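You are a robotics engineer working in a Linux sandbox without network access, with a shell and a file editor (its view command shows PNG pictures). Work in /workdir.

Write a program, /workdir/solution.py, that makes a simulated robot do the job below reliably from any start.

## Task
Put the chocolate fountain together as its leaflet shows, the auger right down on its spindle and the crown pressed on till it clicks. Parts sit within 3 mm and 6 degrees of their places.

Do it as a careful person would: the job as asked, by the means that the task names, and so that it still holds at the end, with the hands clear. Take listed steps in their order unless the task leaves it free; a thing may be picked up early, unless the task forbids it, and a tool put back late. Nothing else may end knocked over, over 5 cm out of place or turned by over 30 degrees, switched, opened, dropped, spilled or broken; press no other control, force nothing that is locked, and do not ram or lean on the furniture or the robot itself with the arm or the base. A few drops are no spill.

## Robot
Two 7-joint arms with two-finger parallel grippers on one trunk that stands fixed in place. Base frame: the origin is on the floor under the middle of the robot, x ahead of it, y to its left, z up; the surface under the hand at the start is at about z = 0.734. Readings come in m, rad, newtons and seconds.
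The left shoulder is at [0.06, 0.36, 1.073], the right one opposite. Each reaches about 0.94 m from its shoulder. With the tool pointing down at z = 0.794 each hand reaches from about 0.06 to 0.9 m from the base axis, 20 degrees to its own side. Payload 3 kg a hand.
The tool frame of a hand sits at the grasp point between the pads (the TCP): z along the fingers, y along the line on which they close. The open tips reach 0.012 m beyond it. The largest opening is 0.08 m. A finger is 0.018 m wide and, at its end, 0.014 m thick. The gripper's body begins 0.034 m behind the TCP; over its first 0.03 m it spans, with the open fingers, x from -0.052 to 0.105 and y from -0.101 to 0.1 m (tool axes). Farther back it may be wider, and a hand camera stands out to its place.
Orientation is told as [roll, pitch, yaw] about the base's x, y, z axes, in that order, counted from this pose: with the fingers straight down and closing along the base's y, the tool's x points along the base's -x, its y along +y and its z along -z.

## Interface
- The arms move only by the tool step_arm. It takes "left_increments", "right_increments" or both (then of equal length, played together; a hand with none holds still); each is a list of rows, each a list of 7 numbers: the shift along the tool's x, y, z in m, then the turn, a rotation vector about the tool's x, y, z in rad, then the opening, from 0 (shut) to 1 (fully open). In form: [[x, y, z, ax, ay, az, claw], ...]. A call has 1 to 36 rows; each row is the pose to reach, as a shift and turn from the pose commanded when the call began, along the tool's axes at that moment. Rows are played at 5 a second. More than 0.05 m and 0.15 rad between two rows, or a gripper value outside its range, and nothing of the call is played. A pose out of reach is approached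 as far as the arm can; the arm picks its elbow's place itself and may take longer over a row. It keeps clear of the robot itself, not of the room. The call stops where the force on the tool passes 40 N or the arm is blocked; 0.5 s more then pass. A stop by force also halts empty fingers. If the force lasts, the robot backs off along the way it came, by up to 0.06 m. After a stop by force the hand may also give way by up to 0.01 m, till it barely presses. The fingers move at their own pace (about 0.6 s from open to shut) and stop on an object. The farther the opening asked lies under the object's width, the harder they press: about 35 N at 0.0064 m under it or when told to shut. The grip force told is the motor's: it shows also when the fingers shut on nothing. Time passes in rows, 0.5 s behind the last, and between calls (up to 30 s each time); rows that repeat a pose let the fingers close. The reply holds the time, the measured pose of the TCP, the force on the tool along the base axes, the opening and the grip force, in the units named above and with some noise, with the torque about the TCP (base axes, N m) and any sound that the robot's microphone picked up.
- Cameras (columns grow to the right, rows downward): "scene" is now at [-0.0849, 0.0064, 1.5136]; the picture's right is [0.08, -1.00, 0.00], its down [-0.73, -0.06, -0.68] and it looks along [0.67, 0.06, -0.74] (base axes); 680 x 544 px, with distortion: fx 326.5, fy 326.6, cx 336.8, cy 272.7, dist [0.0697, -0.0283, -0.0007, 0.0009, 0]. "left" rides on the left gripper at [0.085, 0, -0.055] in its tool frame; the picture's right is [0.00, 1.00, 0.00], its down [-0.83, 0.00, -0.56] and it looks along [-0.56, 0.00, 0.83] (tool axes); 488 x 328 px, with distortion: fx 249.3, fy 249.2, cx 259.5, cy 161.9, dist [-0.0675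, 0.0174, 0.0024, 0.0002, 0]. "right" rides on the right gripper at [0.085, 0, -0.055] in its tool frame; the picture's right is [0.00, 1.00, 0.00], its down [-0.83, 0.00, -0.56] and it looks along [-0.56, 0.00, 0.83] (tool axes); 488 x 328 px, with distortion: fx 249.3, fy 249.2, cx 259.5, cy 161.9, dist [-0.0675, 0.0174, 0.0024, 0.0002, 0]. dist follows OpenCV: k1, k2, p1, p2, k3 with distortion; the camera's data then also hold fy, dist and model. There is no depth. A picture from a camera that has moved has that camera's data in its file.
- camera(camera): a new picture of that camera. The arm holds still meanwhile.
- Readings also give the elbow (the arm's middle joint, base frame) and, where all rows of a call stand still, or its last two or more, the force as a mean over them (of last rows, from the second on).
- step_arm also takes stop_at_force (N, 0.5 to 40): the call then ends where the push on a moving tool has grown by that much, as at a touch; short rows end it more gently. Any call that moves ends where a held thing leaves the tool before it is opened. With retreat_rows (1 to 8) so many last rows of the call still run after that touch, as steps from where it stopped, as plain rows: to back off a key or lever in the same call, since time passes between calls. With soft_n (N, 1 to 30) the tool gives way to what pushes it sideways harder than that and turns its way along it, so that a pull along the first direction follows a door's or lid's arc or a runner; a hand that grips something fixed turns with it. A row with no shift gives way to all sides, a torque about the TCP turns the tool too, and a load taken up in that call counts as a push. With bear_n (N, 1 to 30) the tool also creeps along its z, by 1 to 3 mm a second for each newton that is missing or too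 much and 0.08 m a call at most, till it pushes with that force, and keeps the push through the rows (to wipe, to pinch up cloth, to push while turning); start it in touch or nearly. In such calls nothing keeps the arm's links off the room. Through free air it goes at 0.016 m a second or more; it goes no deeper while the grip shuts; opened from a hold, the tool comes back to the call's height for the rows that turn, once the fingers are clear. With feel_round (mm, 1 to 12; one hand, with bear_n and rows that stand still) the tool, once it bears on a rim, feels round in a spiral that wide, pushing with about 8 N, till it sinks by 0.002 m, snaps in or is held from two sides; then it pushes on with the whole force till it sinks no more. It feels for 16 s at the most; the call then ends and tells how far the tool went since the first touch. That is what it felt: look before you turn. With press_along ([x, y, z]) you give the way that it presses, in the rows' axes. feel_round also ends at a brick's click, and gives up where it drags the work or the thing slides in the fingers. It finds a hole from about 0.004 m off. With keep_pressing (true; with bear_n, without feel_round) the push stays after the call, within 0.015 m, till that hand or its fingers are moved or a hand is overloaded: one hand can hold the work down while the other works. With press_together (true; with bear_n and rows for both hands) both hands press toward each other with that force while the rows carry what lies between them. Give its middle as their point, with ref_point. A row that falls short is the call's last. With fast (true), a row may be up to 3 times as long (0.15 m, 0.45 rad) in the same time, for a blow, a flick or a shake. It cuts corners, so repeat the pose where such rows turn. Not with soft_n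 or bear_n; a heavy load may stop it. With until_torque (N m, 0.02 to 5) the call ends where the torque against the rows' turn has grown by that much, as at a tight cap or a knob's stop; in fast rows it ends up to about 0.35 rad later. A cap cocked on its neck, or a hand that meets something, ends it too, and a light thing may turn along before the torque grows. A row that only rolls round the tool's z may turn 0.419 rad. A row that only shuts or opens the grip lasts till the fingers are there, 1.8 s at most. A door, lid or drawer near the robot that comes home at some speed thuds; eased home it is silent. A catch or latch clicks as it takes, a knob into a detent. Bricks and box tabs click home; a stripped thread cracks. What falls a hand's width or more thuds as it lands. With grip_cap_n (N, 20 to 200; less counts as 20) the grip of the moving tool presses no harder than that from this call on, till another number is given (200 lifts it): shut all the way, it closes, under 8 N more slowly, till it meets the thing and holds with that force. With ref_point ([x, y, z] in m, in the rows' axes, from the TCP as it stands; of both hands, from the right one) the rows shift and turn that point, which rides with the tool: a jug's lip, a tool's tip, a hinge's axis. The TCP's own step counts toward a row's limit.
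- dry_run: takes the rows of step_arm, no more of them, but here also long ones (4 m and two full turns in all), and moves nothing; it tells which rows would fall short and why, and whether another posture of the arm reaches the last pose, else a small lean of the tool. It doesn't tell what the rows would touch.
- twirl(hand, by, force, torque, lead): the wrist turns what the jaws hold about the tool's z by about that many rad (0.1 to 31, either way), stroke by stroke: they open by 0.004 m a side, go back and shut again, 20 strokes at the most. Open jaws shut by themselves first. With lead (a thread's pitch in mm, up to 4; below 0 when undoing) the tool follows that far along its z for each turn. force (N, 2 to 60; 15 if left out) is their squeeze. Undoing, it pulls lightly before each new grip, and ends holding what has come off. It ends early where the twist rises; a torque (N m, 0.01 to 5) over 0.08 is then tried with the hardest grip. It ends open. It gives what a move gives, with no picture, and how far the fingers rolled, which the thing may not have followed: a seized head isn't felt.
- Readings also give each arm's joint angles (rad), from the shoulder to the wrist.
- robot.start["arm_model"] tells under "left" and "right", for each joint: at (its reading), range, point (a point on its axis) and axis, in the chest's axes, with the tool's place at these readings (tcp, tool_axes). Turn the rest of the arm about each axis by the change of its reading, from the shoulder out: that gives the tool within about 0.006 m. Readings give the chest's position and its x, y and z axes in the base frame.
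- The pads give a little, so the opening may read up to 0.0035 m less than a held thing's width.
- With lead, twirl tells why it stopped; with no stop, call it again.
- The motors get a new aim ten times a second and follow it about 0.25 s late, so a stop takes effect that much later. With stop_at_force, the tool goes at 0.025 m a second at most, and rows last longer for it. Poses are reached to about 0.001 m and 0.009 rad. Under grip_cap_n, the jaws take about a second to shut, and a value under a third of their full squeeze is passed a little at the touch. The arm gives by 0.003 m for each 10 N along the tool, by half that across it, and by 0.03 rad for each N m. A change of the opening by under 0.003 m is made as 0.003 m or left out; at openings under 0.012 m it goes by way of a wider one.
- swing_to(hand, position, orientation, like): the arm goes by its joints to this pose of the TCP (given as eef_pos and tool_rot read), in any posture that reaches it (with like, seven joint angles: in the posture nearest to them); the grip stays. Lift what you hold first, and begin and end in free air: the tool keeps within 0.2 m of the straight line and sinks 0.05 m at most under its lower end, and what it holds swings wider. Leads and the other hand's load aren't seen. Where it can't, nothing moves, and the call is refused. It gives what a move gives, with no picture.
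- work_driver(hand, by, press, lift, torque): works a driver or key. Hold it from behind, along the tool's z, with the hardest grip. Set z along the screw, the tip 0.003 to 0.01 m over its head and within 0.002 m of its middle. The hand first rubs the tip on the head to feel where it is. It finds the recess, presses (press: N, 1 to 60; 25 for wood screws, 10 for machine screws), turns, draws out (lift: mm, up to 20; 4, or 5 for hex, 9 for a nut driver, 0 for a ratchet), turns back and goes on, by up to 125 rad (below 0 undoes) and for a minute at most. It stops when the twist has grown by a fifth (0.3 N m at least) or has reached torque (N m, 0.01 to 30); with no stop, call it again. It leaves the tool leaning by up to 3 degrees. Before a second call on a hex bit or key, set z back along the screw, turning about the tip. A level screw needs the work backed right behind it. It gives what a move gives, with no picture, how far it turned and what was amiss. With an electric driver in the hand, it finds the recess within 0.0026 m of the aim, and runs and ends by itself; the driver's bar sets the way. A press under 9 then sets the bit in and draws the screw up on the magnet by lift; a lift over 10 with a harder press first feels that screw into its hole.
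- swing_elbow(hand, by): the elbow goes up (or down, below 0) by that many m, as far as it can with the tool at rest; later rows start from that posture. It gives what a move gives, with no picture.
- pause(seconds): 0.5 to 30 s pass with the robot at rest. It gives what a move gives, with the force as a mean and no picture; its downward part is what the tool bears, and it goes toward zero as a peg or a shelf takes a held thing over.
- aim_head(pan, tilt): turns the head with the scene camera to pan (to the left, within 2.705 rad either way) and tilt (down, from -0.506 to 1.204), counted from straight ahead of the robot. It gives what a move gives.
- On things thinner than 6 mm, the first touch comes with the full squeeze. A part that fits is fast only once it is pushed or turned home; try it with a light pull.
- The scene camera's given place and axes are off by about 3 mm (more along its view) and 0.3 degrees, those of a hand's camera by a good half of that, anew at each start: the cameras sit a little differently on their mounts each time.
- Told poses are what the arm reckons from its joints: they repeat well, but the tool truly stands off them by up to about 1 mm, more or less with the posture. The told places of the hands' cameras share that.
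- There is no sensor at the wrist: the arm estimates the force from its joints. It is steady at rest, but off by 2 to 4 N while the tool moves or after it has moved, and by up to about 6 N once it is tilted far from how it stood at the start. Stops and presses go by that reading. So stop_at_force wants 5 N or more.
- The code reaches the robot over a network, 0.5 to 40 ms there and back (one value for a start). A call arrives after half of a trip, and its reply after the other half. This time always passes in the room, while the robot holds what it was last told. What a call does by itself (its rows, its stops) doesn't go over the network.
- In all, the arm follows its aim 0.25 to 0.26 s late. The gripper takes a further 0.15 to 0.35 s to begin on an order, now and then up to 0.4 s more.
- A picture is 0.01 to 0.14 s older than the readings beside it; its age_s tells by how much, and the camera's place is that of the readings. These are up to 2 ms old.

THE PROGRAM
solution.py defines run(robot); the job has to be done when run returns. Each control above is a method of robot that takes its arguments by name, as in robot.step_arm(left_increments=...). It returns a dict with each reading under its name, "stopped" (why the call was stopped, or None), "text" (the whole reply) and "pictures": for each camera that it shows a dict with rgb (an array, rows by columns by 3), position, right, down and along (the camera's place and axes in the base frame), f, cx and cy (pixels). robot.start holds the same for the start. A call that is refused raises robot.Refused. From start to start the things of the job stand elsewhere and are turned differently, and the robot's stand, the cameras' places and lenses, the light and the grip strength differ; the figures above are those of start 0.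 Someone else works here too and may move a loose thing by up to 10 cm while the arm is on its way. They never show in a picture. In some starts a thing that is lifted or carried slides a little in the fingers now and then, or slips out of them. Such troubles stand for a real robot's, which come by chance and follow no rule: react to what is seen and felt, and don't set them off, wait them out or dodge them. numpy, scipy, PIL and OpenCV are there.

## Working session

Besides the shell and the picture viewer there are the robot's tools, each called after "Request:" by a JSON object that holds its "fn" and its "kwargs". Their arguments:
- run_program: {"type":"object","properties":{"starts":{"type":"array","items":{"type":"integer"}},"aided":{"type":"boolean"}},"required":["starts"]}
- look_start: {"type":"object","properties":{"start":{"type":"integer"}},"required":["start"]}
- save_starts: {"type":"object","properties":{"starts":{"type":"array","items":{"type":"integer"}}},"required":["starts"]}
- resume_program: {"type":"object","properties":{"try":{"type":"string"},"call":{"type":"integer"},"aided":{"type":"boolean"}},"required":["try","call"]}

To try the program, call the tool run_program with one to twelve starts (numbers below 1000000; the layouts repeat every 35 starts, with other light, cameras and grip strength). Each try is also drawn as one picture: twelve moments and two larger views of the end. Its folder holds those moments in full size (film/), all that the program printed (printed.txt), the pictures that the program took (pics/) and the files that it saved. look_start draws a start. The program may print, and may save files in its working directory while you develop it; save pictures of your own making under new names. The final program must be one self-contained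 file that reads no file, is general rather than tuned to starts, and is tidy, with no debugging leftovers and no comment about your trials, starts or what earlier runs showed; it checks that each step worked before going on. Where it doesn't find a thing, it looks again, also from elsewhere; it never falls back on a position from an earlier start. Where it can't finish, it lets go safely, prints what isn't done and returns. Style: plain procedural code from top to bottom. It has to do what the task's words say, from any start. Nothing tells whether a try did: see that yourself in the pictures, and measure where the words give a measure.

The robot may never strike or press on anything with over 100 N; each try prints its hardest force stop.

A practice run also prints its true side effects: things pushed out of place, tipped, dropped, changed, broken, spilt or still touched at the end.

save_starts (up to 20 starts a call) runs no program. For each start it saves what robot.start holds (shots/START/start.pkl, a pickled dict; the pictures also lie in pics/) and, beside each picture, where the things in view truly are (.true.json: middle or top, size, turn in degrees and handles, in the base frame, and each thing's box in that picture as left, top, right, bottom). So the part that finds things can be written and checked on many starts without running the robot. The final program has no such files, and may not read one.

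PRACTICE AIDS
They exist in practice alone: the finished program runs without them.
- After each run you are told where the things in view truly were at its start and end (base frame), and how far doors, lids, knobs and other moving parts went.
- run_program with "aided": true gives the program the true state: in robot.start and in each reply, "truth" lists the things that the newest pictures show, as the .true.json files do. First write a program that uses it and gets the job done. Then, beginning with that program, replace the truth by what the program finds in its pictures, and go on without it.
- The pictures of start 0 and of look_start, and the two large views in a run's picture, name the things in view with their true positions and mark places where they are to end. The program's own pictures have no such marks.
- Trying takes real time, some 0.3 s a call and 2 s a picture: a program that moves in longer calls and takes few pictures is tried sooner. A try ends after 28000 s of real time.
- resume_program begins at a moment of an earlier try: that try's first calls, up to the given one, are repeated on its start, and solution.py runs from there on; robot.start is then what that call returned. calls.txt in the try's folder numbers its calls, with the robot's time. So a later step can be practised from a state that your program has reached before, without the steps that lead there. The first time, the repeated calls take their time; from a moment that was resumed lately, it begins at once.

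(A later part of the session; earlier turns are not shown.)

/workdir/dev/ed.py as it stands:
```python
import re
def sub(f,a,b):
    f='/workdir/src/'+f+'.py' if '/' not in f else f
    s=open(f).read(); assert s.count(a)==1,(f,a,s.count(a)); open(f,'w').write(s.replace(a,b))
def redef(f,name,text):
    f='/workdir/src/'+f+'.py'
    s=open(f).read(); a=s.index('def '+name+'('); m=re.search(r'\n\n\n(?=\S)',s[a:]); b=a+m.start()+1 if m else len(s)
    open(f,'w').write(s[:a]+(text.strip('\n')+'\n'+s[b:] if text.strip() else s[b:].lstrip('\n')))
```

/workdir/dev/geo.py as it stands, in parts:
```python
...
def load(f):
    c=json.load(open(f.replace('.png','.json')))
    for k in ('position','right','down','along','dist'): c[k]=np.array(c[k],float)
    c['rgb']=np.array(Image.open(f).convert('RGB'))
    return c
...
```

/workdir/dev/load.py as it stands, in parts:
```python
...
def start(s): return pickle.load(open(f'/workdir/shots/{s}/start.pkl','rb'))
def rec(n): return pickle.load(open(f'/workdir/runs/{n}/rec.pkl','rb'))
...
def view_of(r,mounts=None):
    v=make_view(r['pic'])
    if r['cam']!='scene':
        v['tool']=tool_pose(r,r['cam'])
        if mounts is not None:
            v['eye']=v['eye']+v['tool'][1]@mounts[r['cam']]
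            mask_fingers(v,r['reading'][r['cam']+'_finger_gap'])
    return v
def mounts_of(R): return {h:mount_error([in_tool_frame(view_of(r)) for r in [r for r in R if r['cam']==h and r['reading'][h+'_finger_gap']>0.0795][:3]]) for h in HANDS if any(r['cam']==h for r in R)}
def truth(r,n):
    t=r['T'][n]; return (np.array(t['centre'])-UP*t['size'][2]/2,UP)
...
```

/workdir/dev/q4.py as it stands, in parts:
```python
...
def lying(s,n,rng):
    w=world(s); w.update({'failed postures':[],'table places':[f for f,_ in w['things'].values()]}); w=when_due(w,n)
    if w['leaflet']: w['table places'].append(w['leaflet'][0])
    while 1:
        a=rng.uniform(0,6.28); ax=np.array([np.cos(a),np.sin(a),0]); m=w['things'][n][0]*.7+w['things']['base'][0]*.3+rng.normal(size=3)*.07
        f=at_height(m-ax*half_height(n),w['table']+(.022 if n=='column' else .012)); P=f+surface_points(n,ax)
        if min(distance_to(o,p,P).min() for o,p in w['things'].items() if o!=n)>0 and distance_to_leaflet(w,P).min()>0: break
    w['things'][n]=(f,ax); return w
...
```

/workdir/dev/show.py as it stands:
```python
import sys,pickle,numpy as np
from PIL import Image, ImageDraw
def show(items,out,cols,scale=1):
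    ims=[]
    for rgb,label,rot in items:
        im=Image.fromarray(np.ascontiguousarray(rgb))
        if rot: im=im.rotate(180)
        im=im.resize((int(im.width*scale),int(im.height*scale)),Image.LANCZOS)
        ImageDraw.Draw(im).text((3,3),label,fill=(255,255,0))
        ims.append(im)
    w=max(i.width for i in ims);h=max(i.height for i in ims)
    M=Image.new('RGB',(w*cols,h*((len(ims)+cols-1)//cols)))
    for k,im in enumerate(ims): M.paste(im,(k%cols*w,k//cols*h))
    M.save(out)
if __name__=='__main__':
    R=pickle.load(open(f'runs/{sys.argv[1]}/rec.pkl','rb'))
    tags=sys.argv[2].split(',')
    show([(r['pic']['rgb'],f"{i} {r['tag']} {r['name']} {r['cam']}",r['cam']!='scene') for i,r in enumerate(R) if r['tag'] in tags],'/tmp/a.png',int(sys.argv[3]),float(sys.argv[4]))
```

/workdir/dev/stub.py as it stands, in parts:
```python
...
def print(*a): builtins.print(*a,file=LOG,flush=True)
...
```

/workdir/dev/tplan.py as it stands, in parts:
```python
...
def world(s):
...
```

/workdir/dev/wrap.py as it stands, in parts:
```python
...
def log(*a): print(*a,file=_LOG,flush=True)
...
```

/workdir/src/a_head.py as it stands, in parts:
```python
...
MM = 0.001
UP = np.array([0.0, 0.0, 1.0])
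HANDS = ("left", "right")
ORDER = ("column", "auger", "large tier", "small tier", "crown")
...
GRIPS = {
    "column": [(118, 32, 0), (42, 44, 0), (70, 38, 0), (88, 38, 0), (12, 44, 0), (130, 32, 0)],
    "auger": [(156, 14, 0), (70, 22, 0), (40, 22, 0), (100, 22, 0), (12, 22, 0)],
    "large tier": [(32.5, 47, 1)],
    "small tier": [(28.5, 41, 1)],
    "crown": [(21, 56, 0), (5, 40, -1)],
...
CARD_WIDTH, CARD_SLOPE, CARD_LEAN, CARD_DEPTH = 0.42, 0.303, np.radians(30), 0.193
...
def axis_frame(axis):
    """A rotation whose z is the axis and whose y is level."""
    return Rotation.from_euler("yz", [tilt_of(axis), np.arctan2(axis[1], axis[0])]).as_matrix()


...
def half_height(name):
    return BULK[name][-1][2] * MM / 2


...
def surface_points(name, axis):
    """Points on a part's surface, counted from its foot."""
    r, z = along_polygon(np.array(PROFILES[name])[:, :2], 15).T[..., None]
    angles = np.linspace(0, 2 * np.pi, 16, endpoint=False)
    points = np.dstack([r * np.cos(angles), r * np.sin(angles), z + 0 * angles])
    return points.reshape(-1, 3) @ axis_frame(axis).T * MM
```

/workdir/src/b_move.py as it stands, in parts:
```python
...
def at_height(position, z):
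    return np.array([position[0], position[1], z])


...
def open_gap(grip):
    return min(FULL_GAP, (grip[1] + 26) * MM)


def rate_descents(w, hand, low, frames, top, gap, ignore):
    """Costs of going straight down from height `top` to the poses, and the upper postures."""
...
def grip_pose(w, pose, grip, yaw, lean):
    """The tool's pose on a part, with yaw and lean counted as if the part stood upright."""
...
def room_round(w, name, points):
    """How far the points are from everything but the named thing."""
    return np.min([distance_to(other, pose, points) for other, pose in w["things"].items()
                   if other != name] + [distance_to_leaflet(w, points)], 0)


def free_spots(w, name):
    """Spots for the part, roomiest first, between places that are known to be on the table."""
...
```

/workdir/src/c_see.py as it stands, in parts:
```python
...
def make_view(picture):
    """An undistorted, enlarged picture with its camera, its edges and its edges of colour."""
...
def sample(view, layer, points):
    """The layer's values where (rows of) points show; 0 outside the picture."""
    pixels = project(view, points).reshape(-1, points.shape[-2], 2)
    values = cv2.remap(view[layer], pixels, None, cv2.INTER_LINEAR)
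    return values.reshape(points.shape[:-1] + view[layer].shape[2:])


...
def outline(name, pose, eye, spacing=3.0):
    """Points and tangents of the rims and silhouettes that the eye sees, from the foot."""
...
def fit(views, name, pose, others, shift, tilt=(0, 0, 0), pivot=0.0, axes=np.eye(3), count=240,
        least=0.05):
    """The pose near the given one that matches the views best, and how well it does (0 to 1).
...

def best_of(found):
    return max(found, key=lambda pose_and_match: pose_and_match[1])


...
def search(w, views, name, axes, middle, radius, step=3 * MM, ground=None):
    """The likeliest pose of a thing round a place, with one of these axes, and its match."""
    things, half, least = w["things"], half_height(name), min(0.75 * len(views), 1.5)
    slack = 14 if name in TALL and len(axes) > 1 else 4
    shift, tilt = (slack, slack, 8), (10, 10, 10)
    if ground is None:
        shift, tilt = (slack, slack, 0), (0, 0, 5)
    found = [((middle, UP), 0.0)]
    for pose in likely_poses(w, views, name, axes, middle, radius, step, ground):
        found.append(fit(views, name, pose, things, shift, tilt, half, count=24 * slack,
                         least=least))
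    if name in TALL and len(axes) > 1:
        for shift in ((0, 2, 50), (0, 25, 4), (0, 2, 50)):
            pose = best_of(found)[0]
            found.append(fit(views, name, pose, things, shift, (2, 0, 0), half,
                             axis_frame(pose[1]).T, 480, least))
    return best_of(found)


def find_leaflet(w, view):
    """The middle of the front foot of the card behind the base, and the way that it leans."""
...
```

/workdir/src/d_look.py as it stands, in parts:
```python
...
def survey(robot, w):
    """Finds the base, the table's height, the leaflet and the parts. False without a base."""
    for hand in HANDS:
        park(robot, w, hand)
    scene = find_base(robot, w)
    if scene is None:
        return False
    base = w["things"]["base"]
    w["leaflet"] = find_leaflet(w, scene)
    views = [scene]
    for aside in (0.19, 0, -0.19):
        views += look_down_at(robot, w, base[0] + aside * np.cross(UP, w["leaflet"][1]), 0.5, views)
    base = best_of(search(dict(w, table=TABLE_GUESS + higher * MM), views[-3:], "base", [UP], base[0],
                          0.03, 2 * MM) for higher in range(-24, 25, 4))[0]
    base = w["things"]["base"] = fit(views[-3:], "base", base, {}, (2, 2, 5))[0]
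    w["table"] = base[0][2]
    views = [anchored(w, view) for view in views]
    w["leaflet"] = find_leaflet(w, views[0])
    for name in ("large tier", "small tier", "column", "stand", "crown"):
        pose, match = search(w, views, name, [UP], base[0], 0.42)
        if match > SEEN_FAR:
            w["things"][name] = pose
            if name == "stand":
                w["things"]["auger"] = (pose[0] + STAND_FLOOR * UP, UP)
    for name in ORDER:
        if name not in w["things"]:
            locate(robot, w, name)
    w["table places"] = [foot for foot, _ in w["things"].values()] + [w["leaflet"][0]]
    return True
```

View /tmp/a.png

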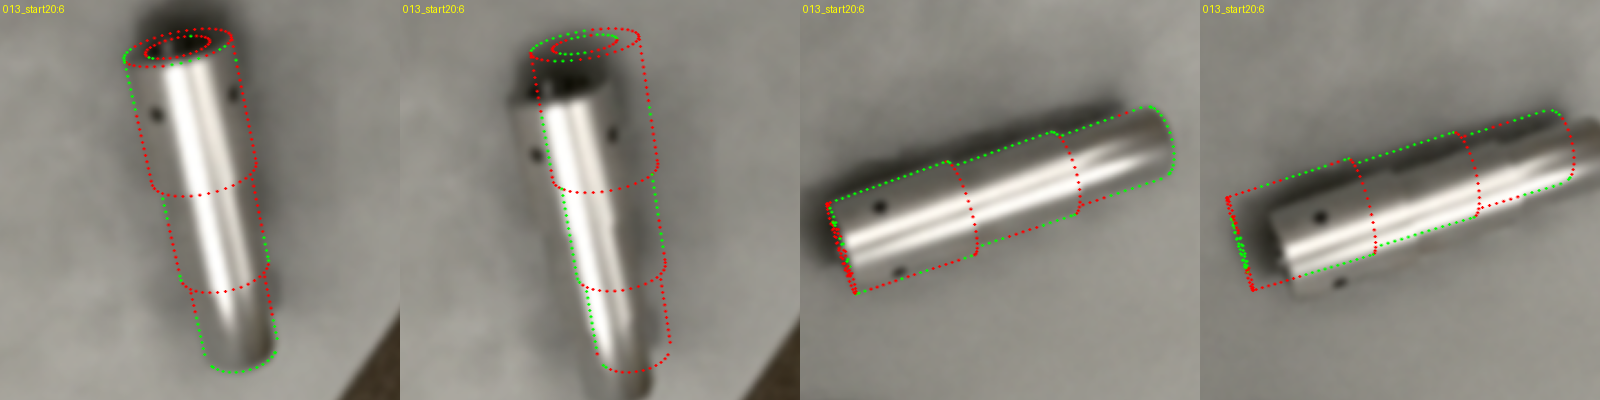

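```bash
cd /workdir && python3 - <<'E'
import sys; sys.path.insert(0,'dev')
from ed import *
sub('c_see','''        for shift in ((0, 2, 50), (0, 25, 4), (0, 2, 50)):
            pose = best_of(found)[0]
            found.append(fit(views, name, pose, things, shift, (2, 0, 0), half,
                             axis_frame(pose[1]).T, 480, least))
''','''        found.append(fit_fallen(views, name, best_of(found)[0], things, least))
''')
sub('c_see','''def best_of(found):''','''def fit_fallen(views, name, pose, others, least=0.05):
    """A wide and thorough fit, since shadow and highlights resemble a lying part's outline."""
    return fit(views, name, pose, others, (2, 22, 30), (3, 1, 0), half_height(name),
               axis_frame(pose[1]).T, 4000, least)


def best_of(found):''')
E
cat > dev/q6.py <<'E'
from q4 import *
def top(w,n,extra=()):
    im=np.full((330,400,3),255,np.uint8); P=lambda p:(int(200-p[1]*330),int(330-(p[0]-.2)*330))
    for o,(f,ax) in list(w['things'].items())+list(extra):
        H=cv2.convexHull(np.array([P(p) for p in f+surface_points(o,ax)])); cv2.polylines(im,[H],True,(255,0,0) if o==n else (0,0,0))
    if w['leaflet']:
        f,b=w['leaflet']; s=np.cross(b,UP)*CARD_WIDTH/2; cv2.polylines(im,[np.array([P(p) for p in (f+s,f-s,f-s+b*CARD_DEPTH,f+s+b*CARD_DEPTH)])],True,(0,0,255))
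    for p in free_spots(w,n): cv2.circle(im,P(p),2,(0,160,0),-1)
    cv2.rectangle(im,(0,0),(399,329),(0,0,0)); cv2.rectangle(im,(0,0),(40,14),(0,0,0),-1)
    return im
if __name__=='__main__':
  n=sys.argv[1]; rng=np.random.default_rng(1); I=[]
  for s,r in enumerate(sys.argv[2]):
    w=lying(s,n,rng)
    if r=='-':
        I.append((top(w,n),str(s),0)); o=[]
        for grip in GRIPS[n]:
            Y,L=(g.ravel() for g in np.radians(np.meshgrid(np.arange(0,360,15),np.arange(-150,151,15))))
            T,F=grip_pose(w,w['things'][n],grip,Y,L); k=F[:,2,2]<-.3
            o.append([int(np.isfinite(rate_descents(w,h,T[k],F[k],w['table']+.35,open_gap(grip),[n])[1]).sum()) for h in HANDS])
        print(s,o)
  show(I,'/tmp/a.png',4)
E
python3 dev/q6.py column S-S-S-SSSSSLSSSSLSS-SSLSL---SSSS-LL;  SP=6 python3 dev/cases.py 013_start20
```

```text
1 [[0, 0], [0, 0], [0, 0], [0, 0], [0, 0], [0, 0]]
3 [[0, 0], [0, 0], [0, 0], [0, 0], [0, 0], [0, 0]]
5 [[0, 0], [0, 0], [0, 0], [0, 0], [3, 2], [0, 0]]
19 [[0, 0], [7, 9], [5, 5], [0, 1], [9, 12], [0, 0]]
25 [[0, 0], [0, 0], [0, 0], [0, 0], [0, 0], [0, 0]]
26 [[0, 0], [0, 0], [0, 0], [0, 0], [5, 0], [0, 0]]
27 [[0, 0], [0, 0], [0, 0], [0, 0], [0, 0], [0, 0]]
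32 [[0, 0], [8, 0], [3, 0], [0, 0], [10, 0], [0, 0]]
013_start20:6 column tt90 z22 | table 0.37 e2 (22s) fount 0.22 e258 (10s)
```

View /tmp/a.png

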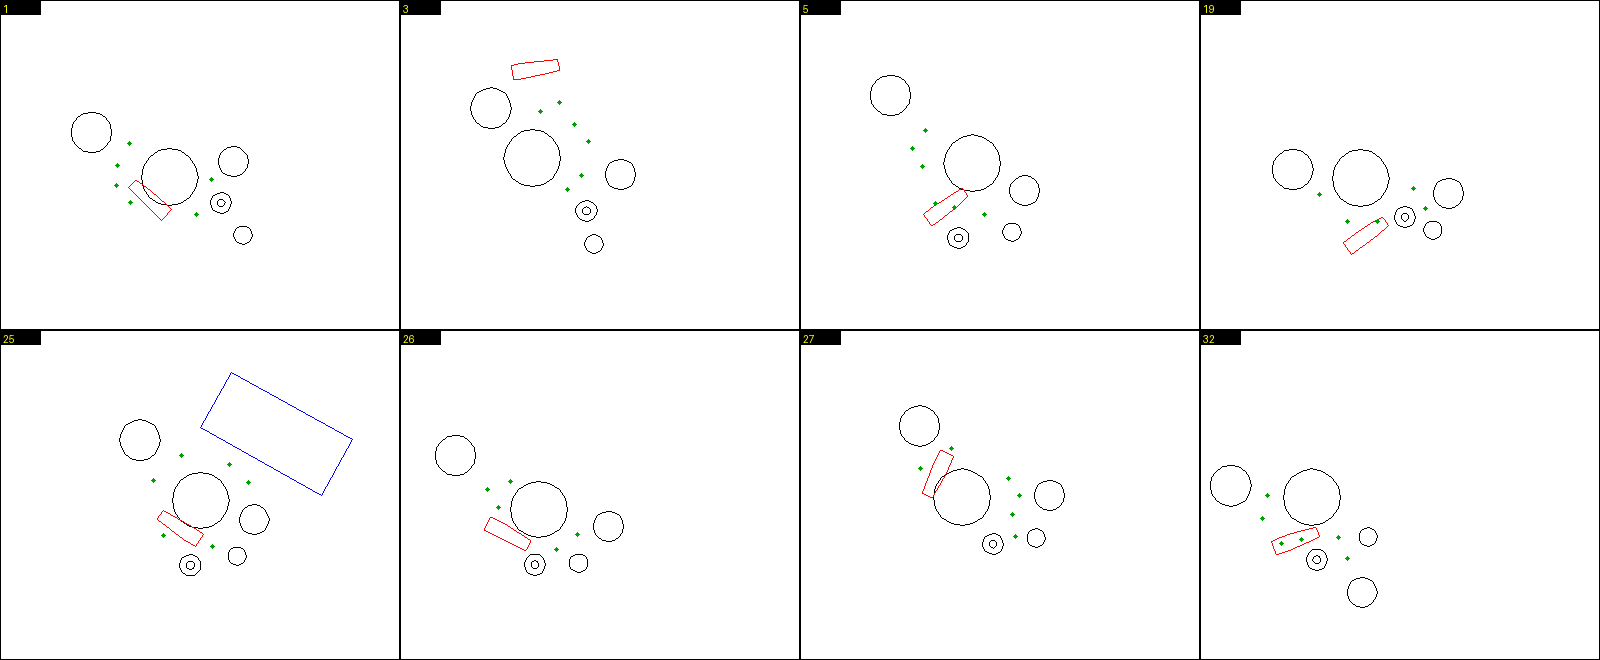

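```bash
cd /workdir && cat > dev/mkworlds.py <<'E'
from tplan import *
W={}
for s in range(35):
    w=world(s); known=w['leaflet'] is not None
    L=find_leaflet(w,make_view(w['reading']['pictures']['scene']))
    if not known: w['leaflet']=L
    f,b=w['leaflet']; f=at_height(f,w['table']); w['leaflet']=(f,b); B=w['things']['base'][0]; A=np.array([b,np.cross(UP,b)])
    print(s,int(known),'leaf',(A@(f-B)/MM).round(),' '.join(f"{n[:2]}{(A@(p[0]-B)/MM).round().astype(int)}" for n,p in w['things'].items() if n not in('base','auger')))
    w['reading']={k:v for k,v in w['reading'].items() if k!='pictures'}; W[s]=w
pickle.dump(W,open('dev/worlds.pkl','wb'))
E
python3 dev/mkworlds.py | tr -s ' '; python3 - <<'E'
import json
for c in ['scene']:
    d=json.load(open(f'/workdir/shots/19/pics/000_{c}.true.json')); print([ (t['name']) for t in d['things']], [k for k in d if k!='things'])
E
```

```text
0 1 leaf [225. -82.] st[ -73 -135] co[ 21 247] la[134 187] sm[ 73 -193] cr[ -56 -241]
1 0 leaf [232. -44.] st[ -44 -169] co[-99 148] la[ 84 260] sm[ 86 -179] cr[-126 -255]
2 1 leaf [ 194. -112.] st[-116 -188] co[-61 239] la[136 216] sm[ 32 -259] cr[-141 -284]
3 0 leaf [244. -32.] st[ -33 -227] co[194 43] la[ 49 190] sm[ 116 -245] cr[-102 -304]
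4 0 leaf [200. 76.] st[-152 -94] co[-123 201] la[ 3 228] sm[ 56 -230] cr[-128 -235]
5 0 leaf [180. 112.] st[-210 -93] co[-164 32] la[ 29 321] sm[ 22 -178] cr[-104 -218]
6 0 leaf [172. 28.] st[-169 -48] co[-138 245] la[ 85 189] sm[-108 -187] cr[ -6 -177]
7 0 leaf [208. -20.] st[-130 -191] co[-172 2] la[ 22 253] sm[ 47 -177] cr[ 67 -312]
8 1 leaf [126. -15.] st[-133 -177] co[-230 -144] la[-56 220] sm[ 21 -212] cr[-107 -273]
9 0 leaf [156. 56.] st[-160 -106] co[-186 185] la[-32 238] sm[ 71 -188] cr[ -36 -226]
10 0 leaf [204. 36.] st[-170 -66] co[-179 140] la[-50 319] sm[ 106 -173] cr[-135 -200]
11 0 leaf [300. 136.] st[ 29 -140] co[138 97] la[ 32 330] sm[ 196 -141] cr[ 30 -228]
12 0 leaf [152. 36.] st[-157 -130] co[-168 30] la[-100 195] sm[ -6 -174] cr[-116 -231]
13 1 leaf [ 180. -146.] co[-161 78] la[ 52 255] sm[ -16 -270] cr[-194 -256] st[-154 -157]
14 0 leaf [152. -68.] st[-208 -189] co[-202 -83] la[-10 235] sm[ -2 -212] cr[-180 -302]
15 1 leaf [302. 5.] st[ 3 -166] co[190 41] la[ 91 234] sm[ 213 -123] cr[ 95 -166]
16 1 leaf [169. -34.] st[ -68 -203] co[-170 139] la[ 34 195] sm[ 85 -205] cr[-168 -309]
17 1 leaf [ 312. -102.] st[ 20 -173] co[-15 199] la[146 231] sm[ 195 -174] cr[ 21 -259]
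18 1 leaf [199. -77.] st[-184 -100] co[-137 85] la[-41 269] sm[ 100 -167] cr[ 32 -283]
19 0 leaf [164. 20.] st[ -96 -151] co[-138 32] la[ -7 208] sm[ -4 -270] cr[-122 -240]
20 1 leaf [192. -4.] st[ -87 -187] co[-122 173] la[ 61 218] sm[ 40 -197] cr[ 63 -311]
21 0 leaf [168. -60.] st[-206 -118] co[-180 138] la[-76 258] sm[ 45 -198] cr[ -76 -164]
22 1 leaf [146. -90.] st[-142 -148] co[ -9 -150] la[ 9 239] sm[ 27 -265] cr[-102 -258]
23 1 leaf [159. 59.] st[-135 -196] co[-135 -37] la[-21 245] sm[ 99 -219] cr[ -16 -182]
24 1 leaf [186. -76.] st[ -67 -161] co[-171 -42] la[ -6 197] sm[ 82 -236] cr[ -68 -263]
25 1 leaf [ 193. -103.] st[-186 -68] co[-145 61] la[ 71 250] sm[ 28 -170] cr[ -94 -179]
26 0 leaf [180. 80.] st[-142 -88] co[ 21 129] la[-16 301] sm[ 83 -201] cr[ -61 -193]
27 0 leaf [236. 72.] st[ -68 -156] co[-21 154] la[111 226] sm[ 149 -219] cr[ 19 -256]
28 1 leaf [ 185. -100.] st[-102 -222] co[-192 150] la[-13 215] sm[ 2 -182] cr[ -74 -318]
29 1 leaf [171. 89.] st[-129 -135] co[-195 27] la[-74 217] sm[ 71 -169] cr[ -87 -222]
30 0 leaf [228. 72.] st[ -73 -142] co[-114 185] la[ 12 214] sm[ 140 -201] cr[ 28 -205]
31 0 leaf [232. 56.] st[-125 -161] co[-79 139] la[ 75 227] sm[ 95 -186] cr[ -6 -211]
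32 0 leaf [ 160. -104.] st[-171 -82] co[-166 41] la[-55 242] sm[-214 -245] cr[ -51 -203]
33 1 leaf [205. 58.] st[ -25 -189] co[-115 161] la[ 23 264] sm[ 107 -220] cr[-119 -238]
34 0 leaf [180. -28.] st[ -43 -167] co[-93 258] la[ 67 234] sm[ 94 -241] cr[-154 -227]
['fountain base', 'fountain column', 'fountain auger', 'large fountain tier', 'small fountain tier', 'fountain crown', 'auger stand'] ['time_s']
```

```bash
cd /workdir && cat > dev/w3.py <<'E'
from load import *
W=pickle.load(open('dev/worlds.pkl','rb')); I=[]
for s in range(0,35):
    w=W[s]; v=make_view(start(s)['pictures']['scene']); f,b=w['leaflet']; sd=np.cross(UP,b); B=w['things']['base'][0]
    u,t=np.meshgrid(np.arange(140,-140,-1)*.004,np.arange(80,-100,-1)*.004)
    im=np.clip(sample(v,'rgb',B+u[...,None]*sd+t[...,None]*b),0,255).astype(np.uint8)
    Q=np.array([[140-(p-B)@sd/.004,80-(p-B)@b/.004] for p,_ in list(w['things'].values())+[w['leaflet']]]).astype(int)
    cv2.rectangle(im,tuple(Q.min(0).tolist()),tuple(Q.max(0).tolist()),(0,255,0)); I.append((im,str(s),0))
show(I,'/tmp/a.png',6)
E
python3 dev/w3.py
```

```text
(no output)
```

View /tmp/a.png

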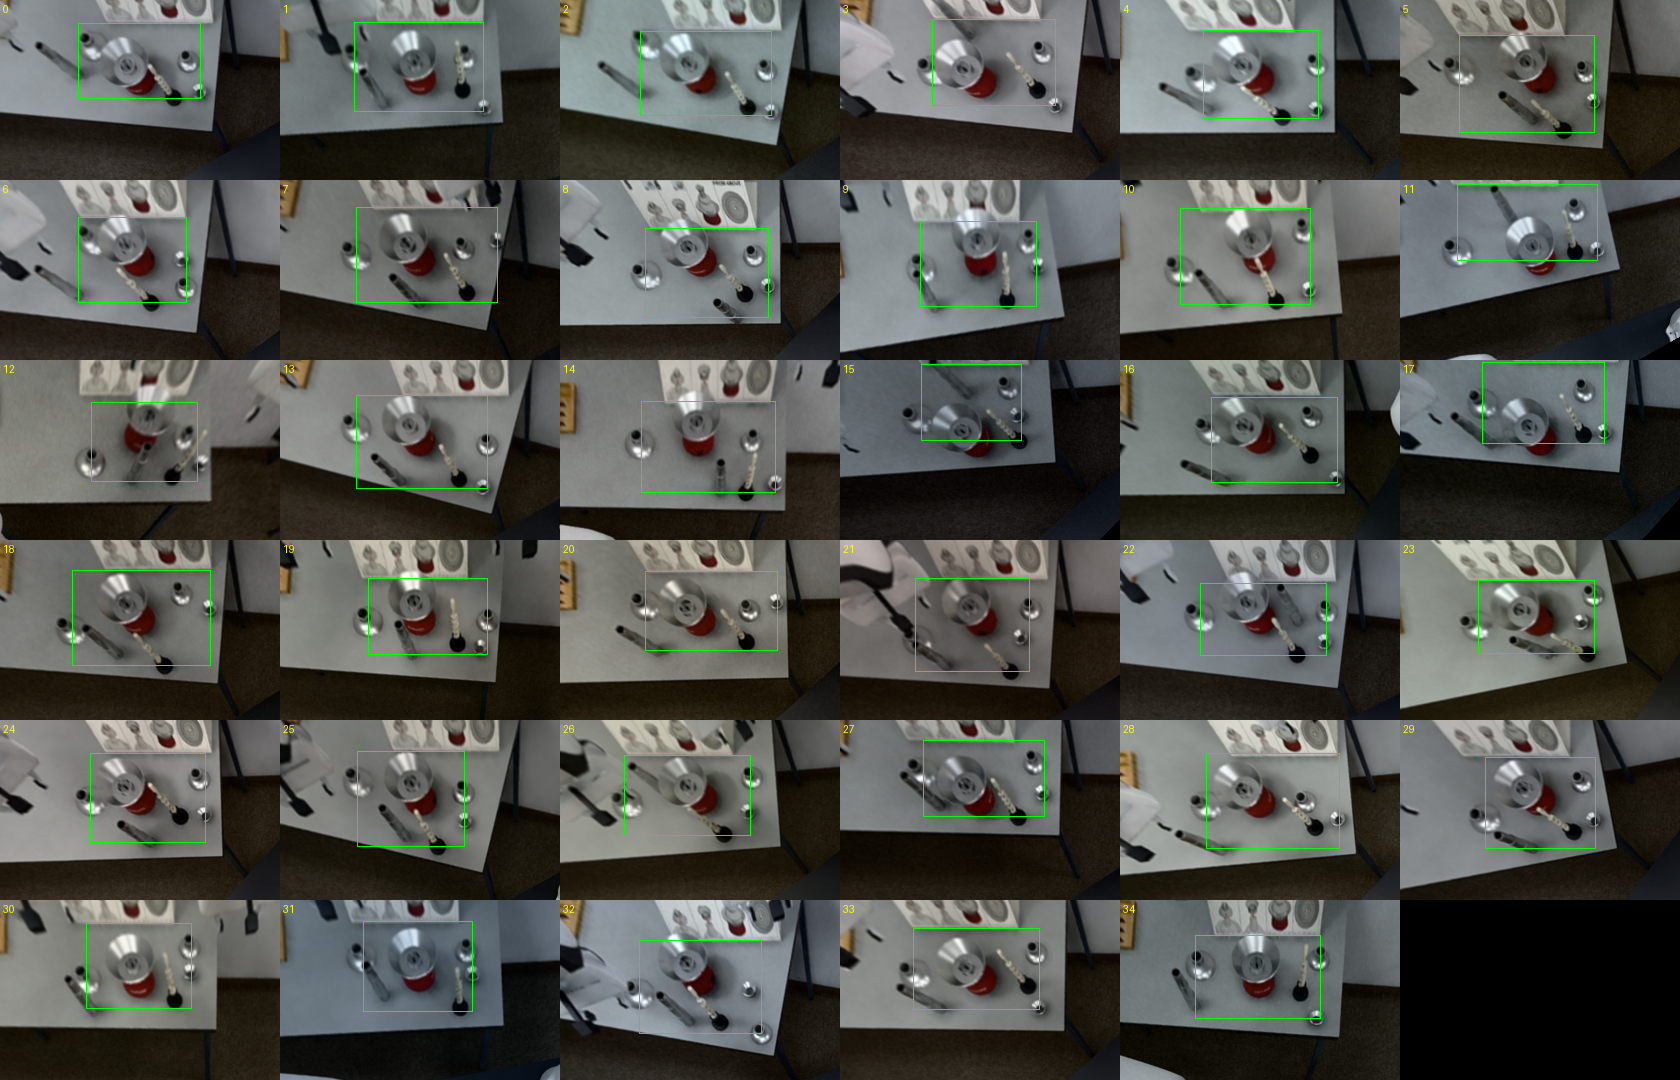

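```bash
cd /workdir && python3 - <<'E'
import sys; sys.path.insert(0,'dev')
from ed import *
s=open('src/c_see.py').read().rstrip('\n')
s+='''


def find_table_spots(w, views):
    """Spots that are surely on the table: between the things that stand on it, and well inside
    stretches that most views show in the colour that it has there."""
    places = np.array([foot for foot, _ in w["things"].values()] + [w["leaflet"][0]])
    between = np.random.default_rng(0).dirichlet([0.4] * len(places), 2000) @ places
    between[:, 2] = w["table"]
    grid = w["things"]["base"][0] + np.mgrid[-90:90, -90:90, :1].T[0] * 5 * MM
    votes = 0
    for view in views:
        colour = np.median(sample(view, "rgb", between)[sample(view, "free", between) > 0.9], 0)
        ratio = np.log(np.maximum(sample(view, "rgb", grid), 5) / colour)
        plain = (np.abs(ratio.mean(2)) < 0.3) & (np.ptp(ratio, axis=2) < 0.08)
        plain &= np.linalg.norm(sample(view, "edges", grid), axis=2) < 0.7
        votes = votes + np.where(plain, 1, -1) * sample(view, "free", grid)
    margin = cv2.distanceTransform(np.uint8(np.pad(votes, 1) > 1.5), cv2.DIST_L2, 5) * 5 * MM
    return np.vstack([between, grid[margin[1:-1, 1:-1] > 0.06]])

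'''
open('src/c_see.py','w').write(s)
sub('d_look','''w["table places"] = [foot for foot, _ in w["things"].values()] + [w["leaflet"][0]]''','''w["table spots"] = find_table_spots(w, views)''')
E
cat > dev/w3.py <<'E'
from load import *
W=pickle.load(open('dev/worlds.pkl','rb')); I=[]; S={}
for d in sorted(glob.glob('runs/01[0-5]*'))[::-1]:
    s=int(d.split('start')[1])
    if s%35 in S: continue
    R=rec(d[5:]); 
    if 'leaflet' not in R[3]['T'] or any(r['tag']!='look_down_at' for r in R[1:4]): continue
    M=mounts_of(R[:4]); V=[view_of(r,M) for r in R[:4]]; T=R[3]['T']
    w=dict(W[s%35],things={o:truth(R[3],o) for o in ('base','stand')+ORDER},table=T['base']['foot_top_z'][0])
    a=np.radians(T['leaflet']['yaw']+90); b=np.array([np.cos(a),np.sin(a),0]); w['leaflet']=(at_height(np.array(T['leaflet']['centre'])-b*0.0965,w['table']),b)
    P=w['table spots']=find_table_spots(w,V); S[s%35]=w
    sd=np.cross(UP,b); B=w['things']['base'][0]
    u,t=np.meshgrid(np.arange(140,-140,-1)*.004,np.arange(80,-100,-1)*.004)
    im=np.clip(sample(V[0],'rgb',B+u[...,None]*sd+t[...,None]*b),0,255).astype(np.uint8)
    for k,p in enumerate(P[::3]): cv2.circle(im,(int(140-(p-B)@sd/.004),int(80-(p-B)@b/.004)),0,(0,255,0) if k*3>=2000 else (0,0,255))
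    I.append((im,str(s),0))
show(I,'/tmp/a.png',6); pickle.dump(S,open('dev/worlds2.pkl','wb')); print(sorted(S))
E
python3 dev/w3.py
```

```text
[0, 2, 5, 6, 8, 9, 12, 13, 14, 15, 16, 17, 18, 19, 20, 21, 22, 23, 24, 25, 26, 28]
```

View /tmp/a.png

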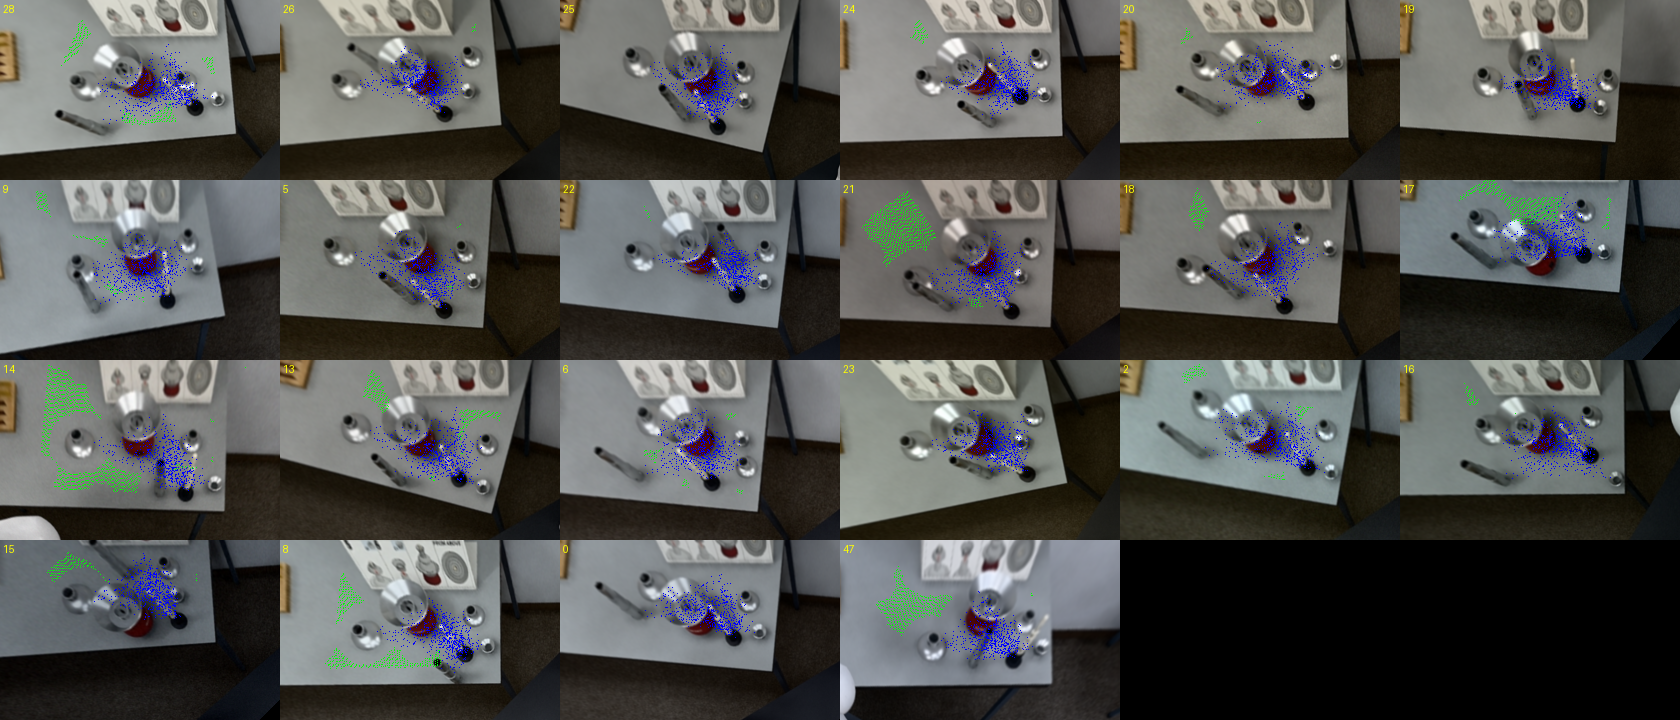

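```bash
cd /workdir && python3 - <<'E'
import sys; sys.path.insert(0,'dev')
from ed import *
redef('c_see','find_table_spots','''def find_table_spots(w, views):
    """Spots that are surely on the table: between the things that stand on it, and well inside
    stretches that several views show in the colour that it has there."""
    places = np.array([foot for foot, _ in w["things"].values()] + [w["leaflet"][0]])
    between = np.random.default_rng(0).dirichlet([0.2] * len(places), 2000) @ places
    between[:, 2] = w["table"]
    bare = between[room_round(w, None, between) > 0.03]
    grid = w["things"]["base"][0] + np.mgrid[-90:90, -90:90, :1].T[0] * 5 * MM
    votes = np.zeros(grid.shape[:2])
    for view in views:
        colours = sample(view, "rgb", bare)[sample(view, "free", bare) > 0.9]
        if len(colours) > 50:
            ratio = np.log(np.maximum(sample(view, "rgb", grid), 5) / np.median(colours, 0))
            plain = (np.abs(ratio.mean(2)) < 0.3) & (np.ptp(ratio, axis=2) < 0.1)
            votes += np.where(plain, 1, -0.4) * sample(view, "free", grid)
    margin = cv2.distanceTransform(np.uint8(np.pad(votes, 1) > 1.5), cv2.DIST_L2, 5) * 5 * MM
    return np.vstack([between, grid[margin[1:-1, 1:-1] > 0.06]])
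''')
E
python3 dev/w3.py
```

```text
[0, 2, 5, 6, 8, 9, 12, 13, 14, 15, 16, 17, 18, 19, 20, 21, 22, 23, 24, 25, 26, 28]
```

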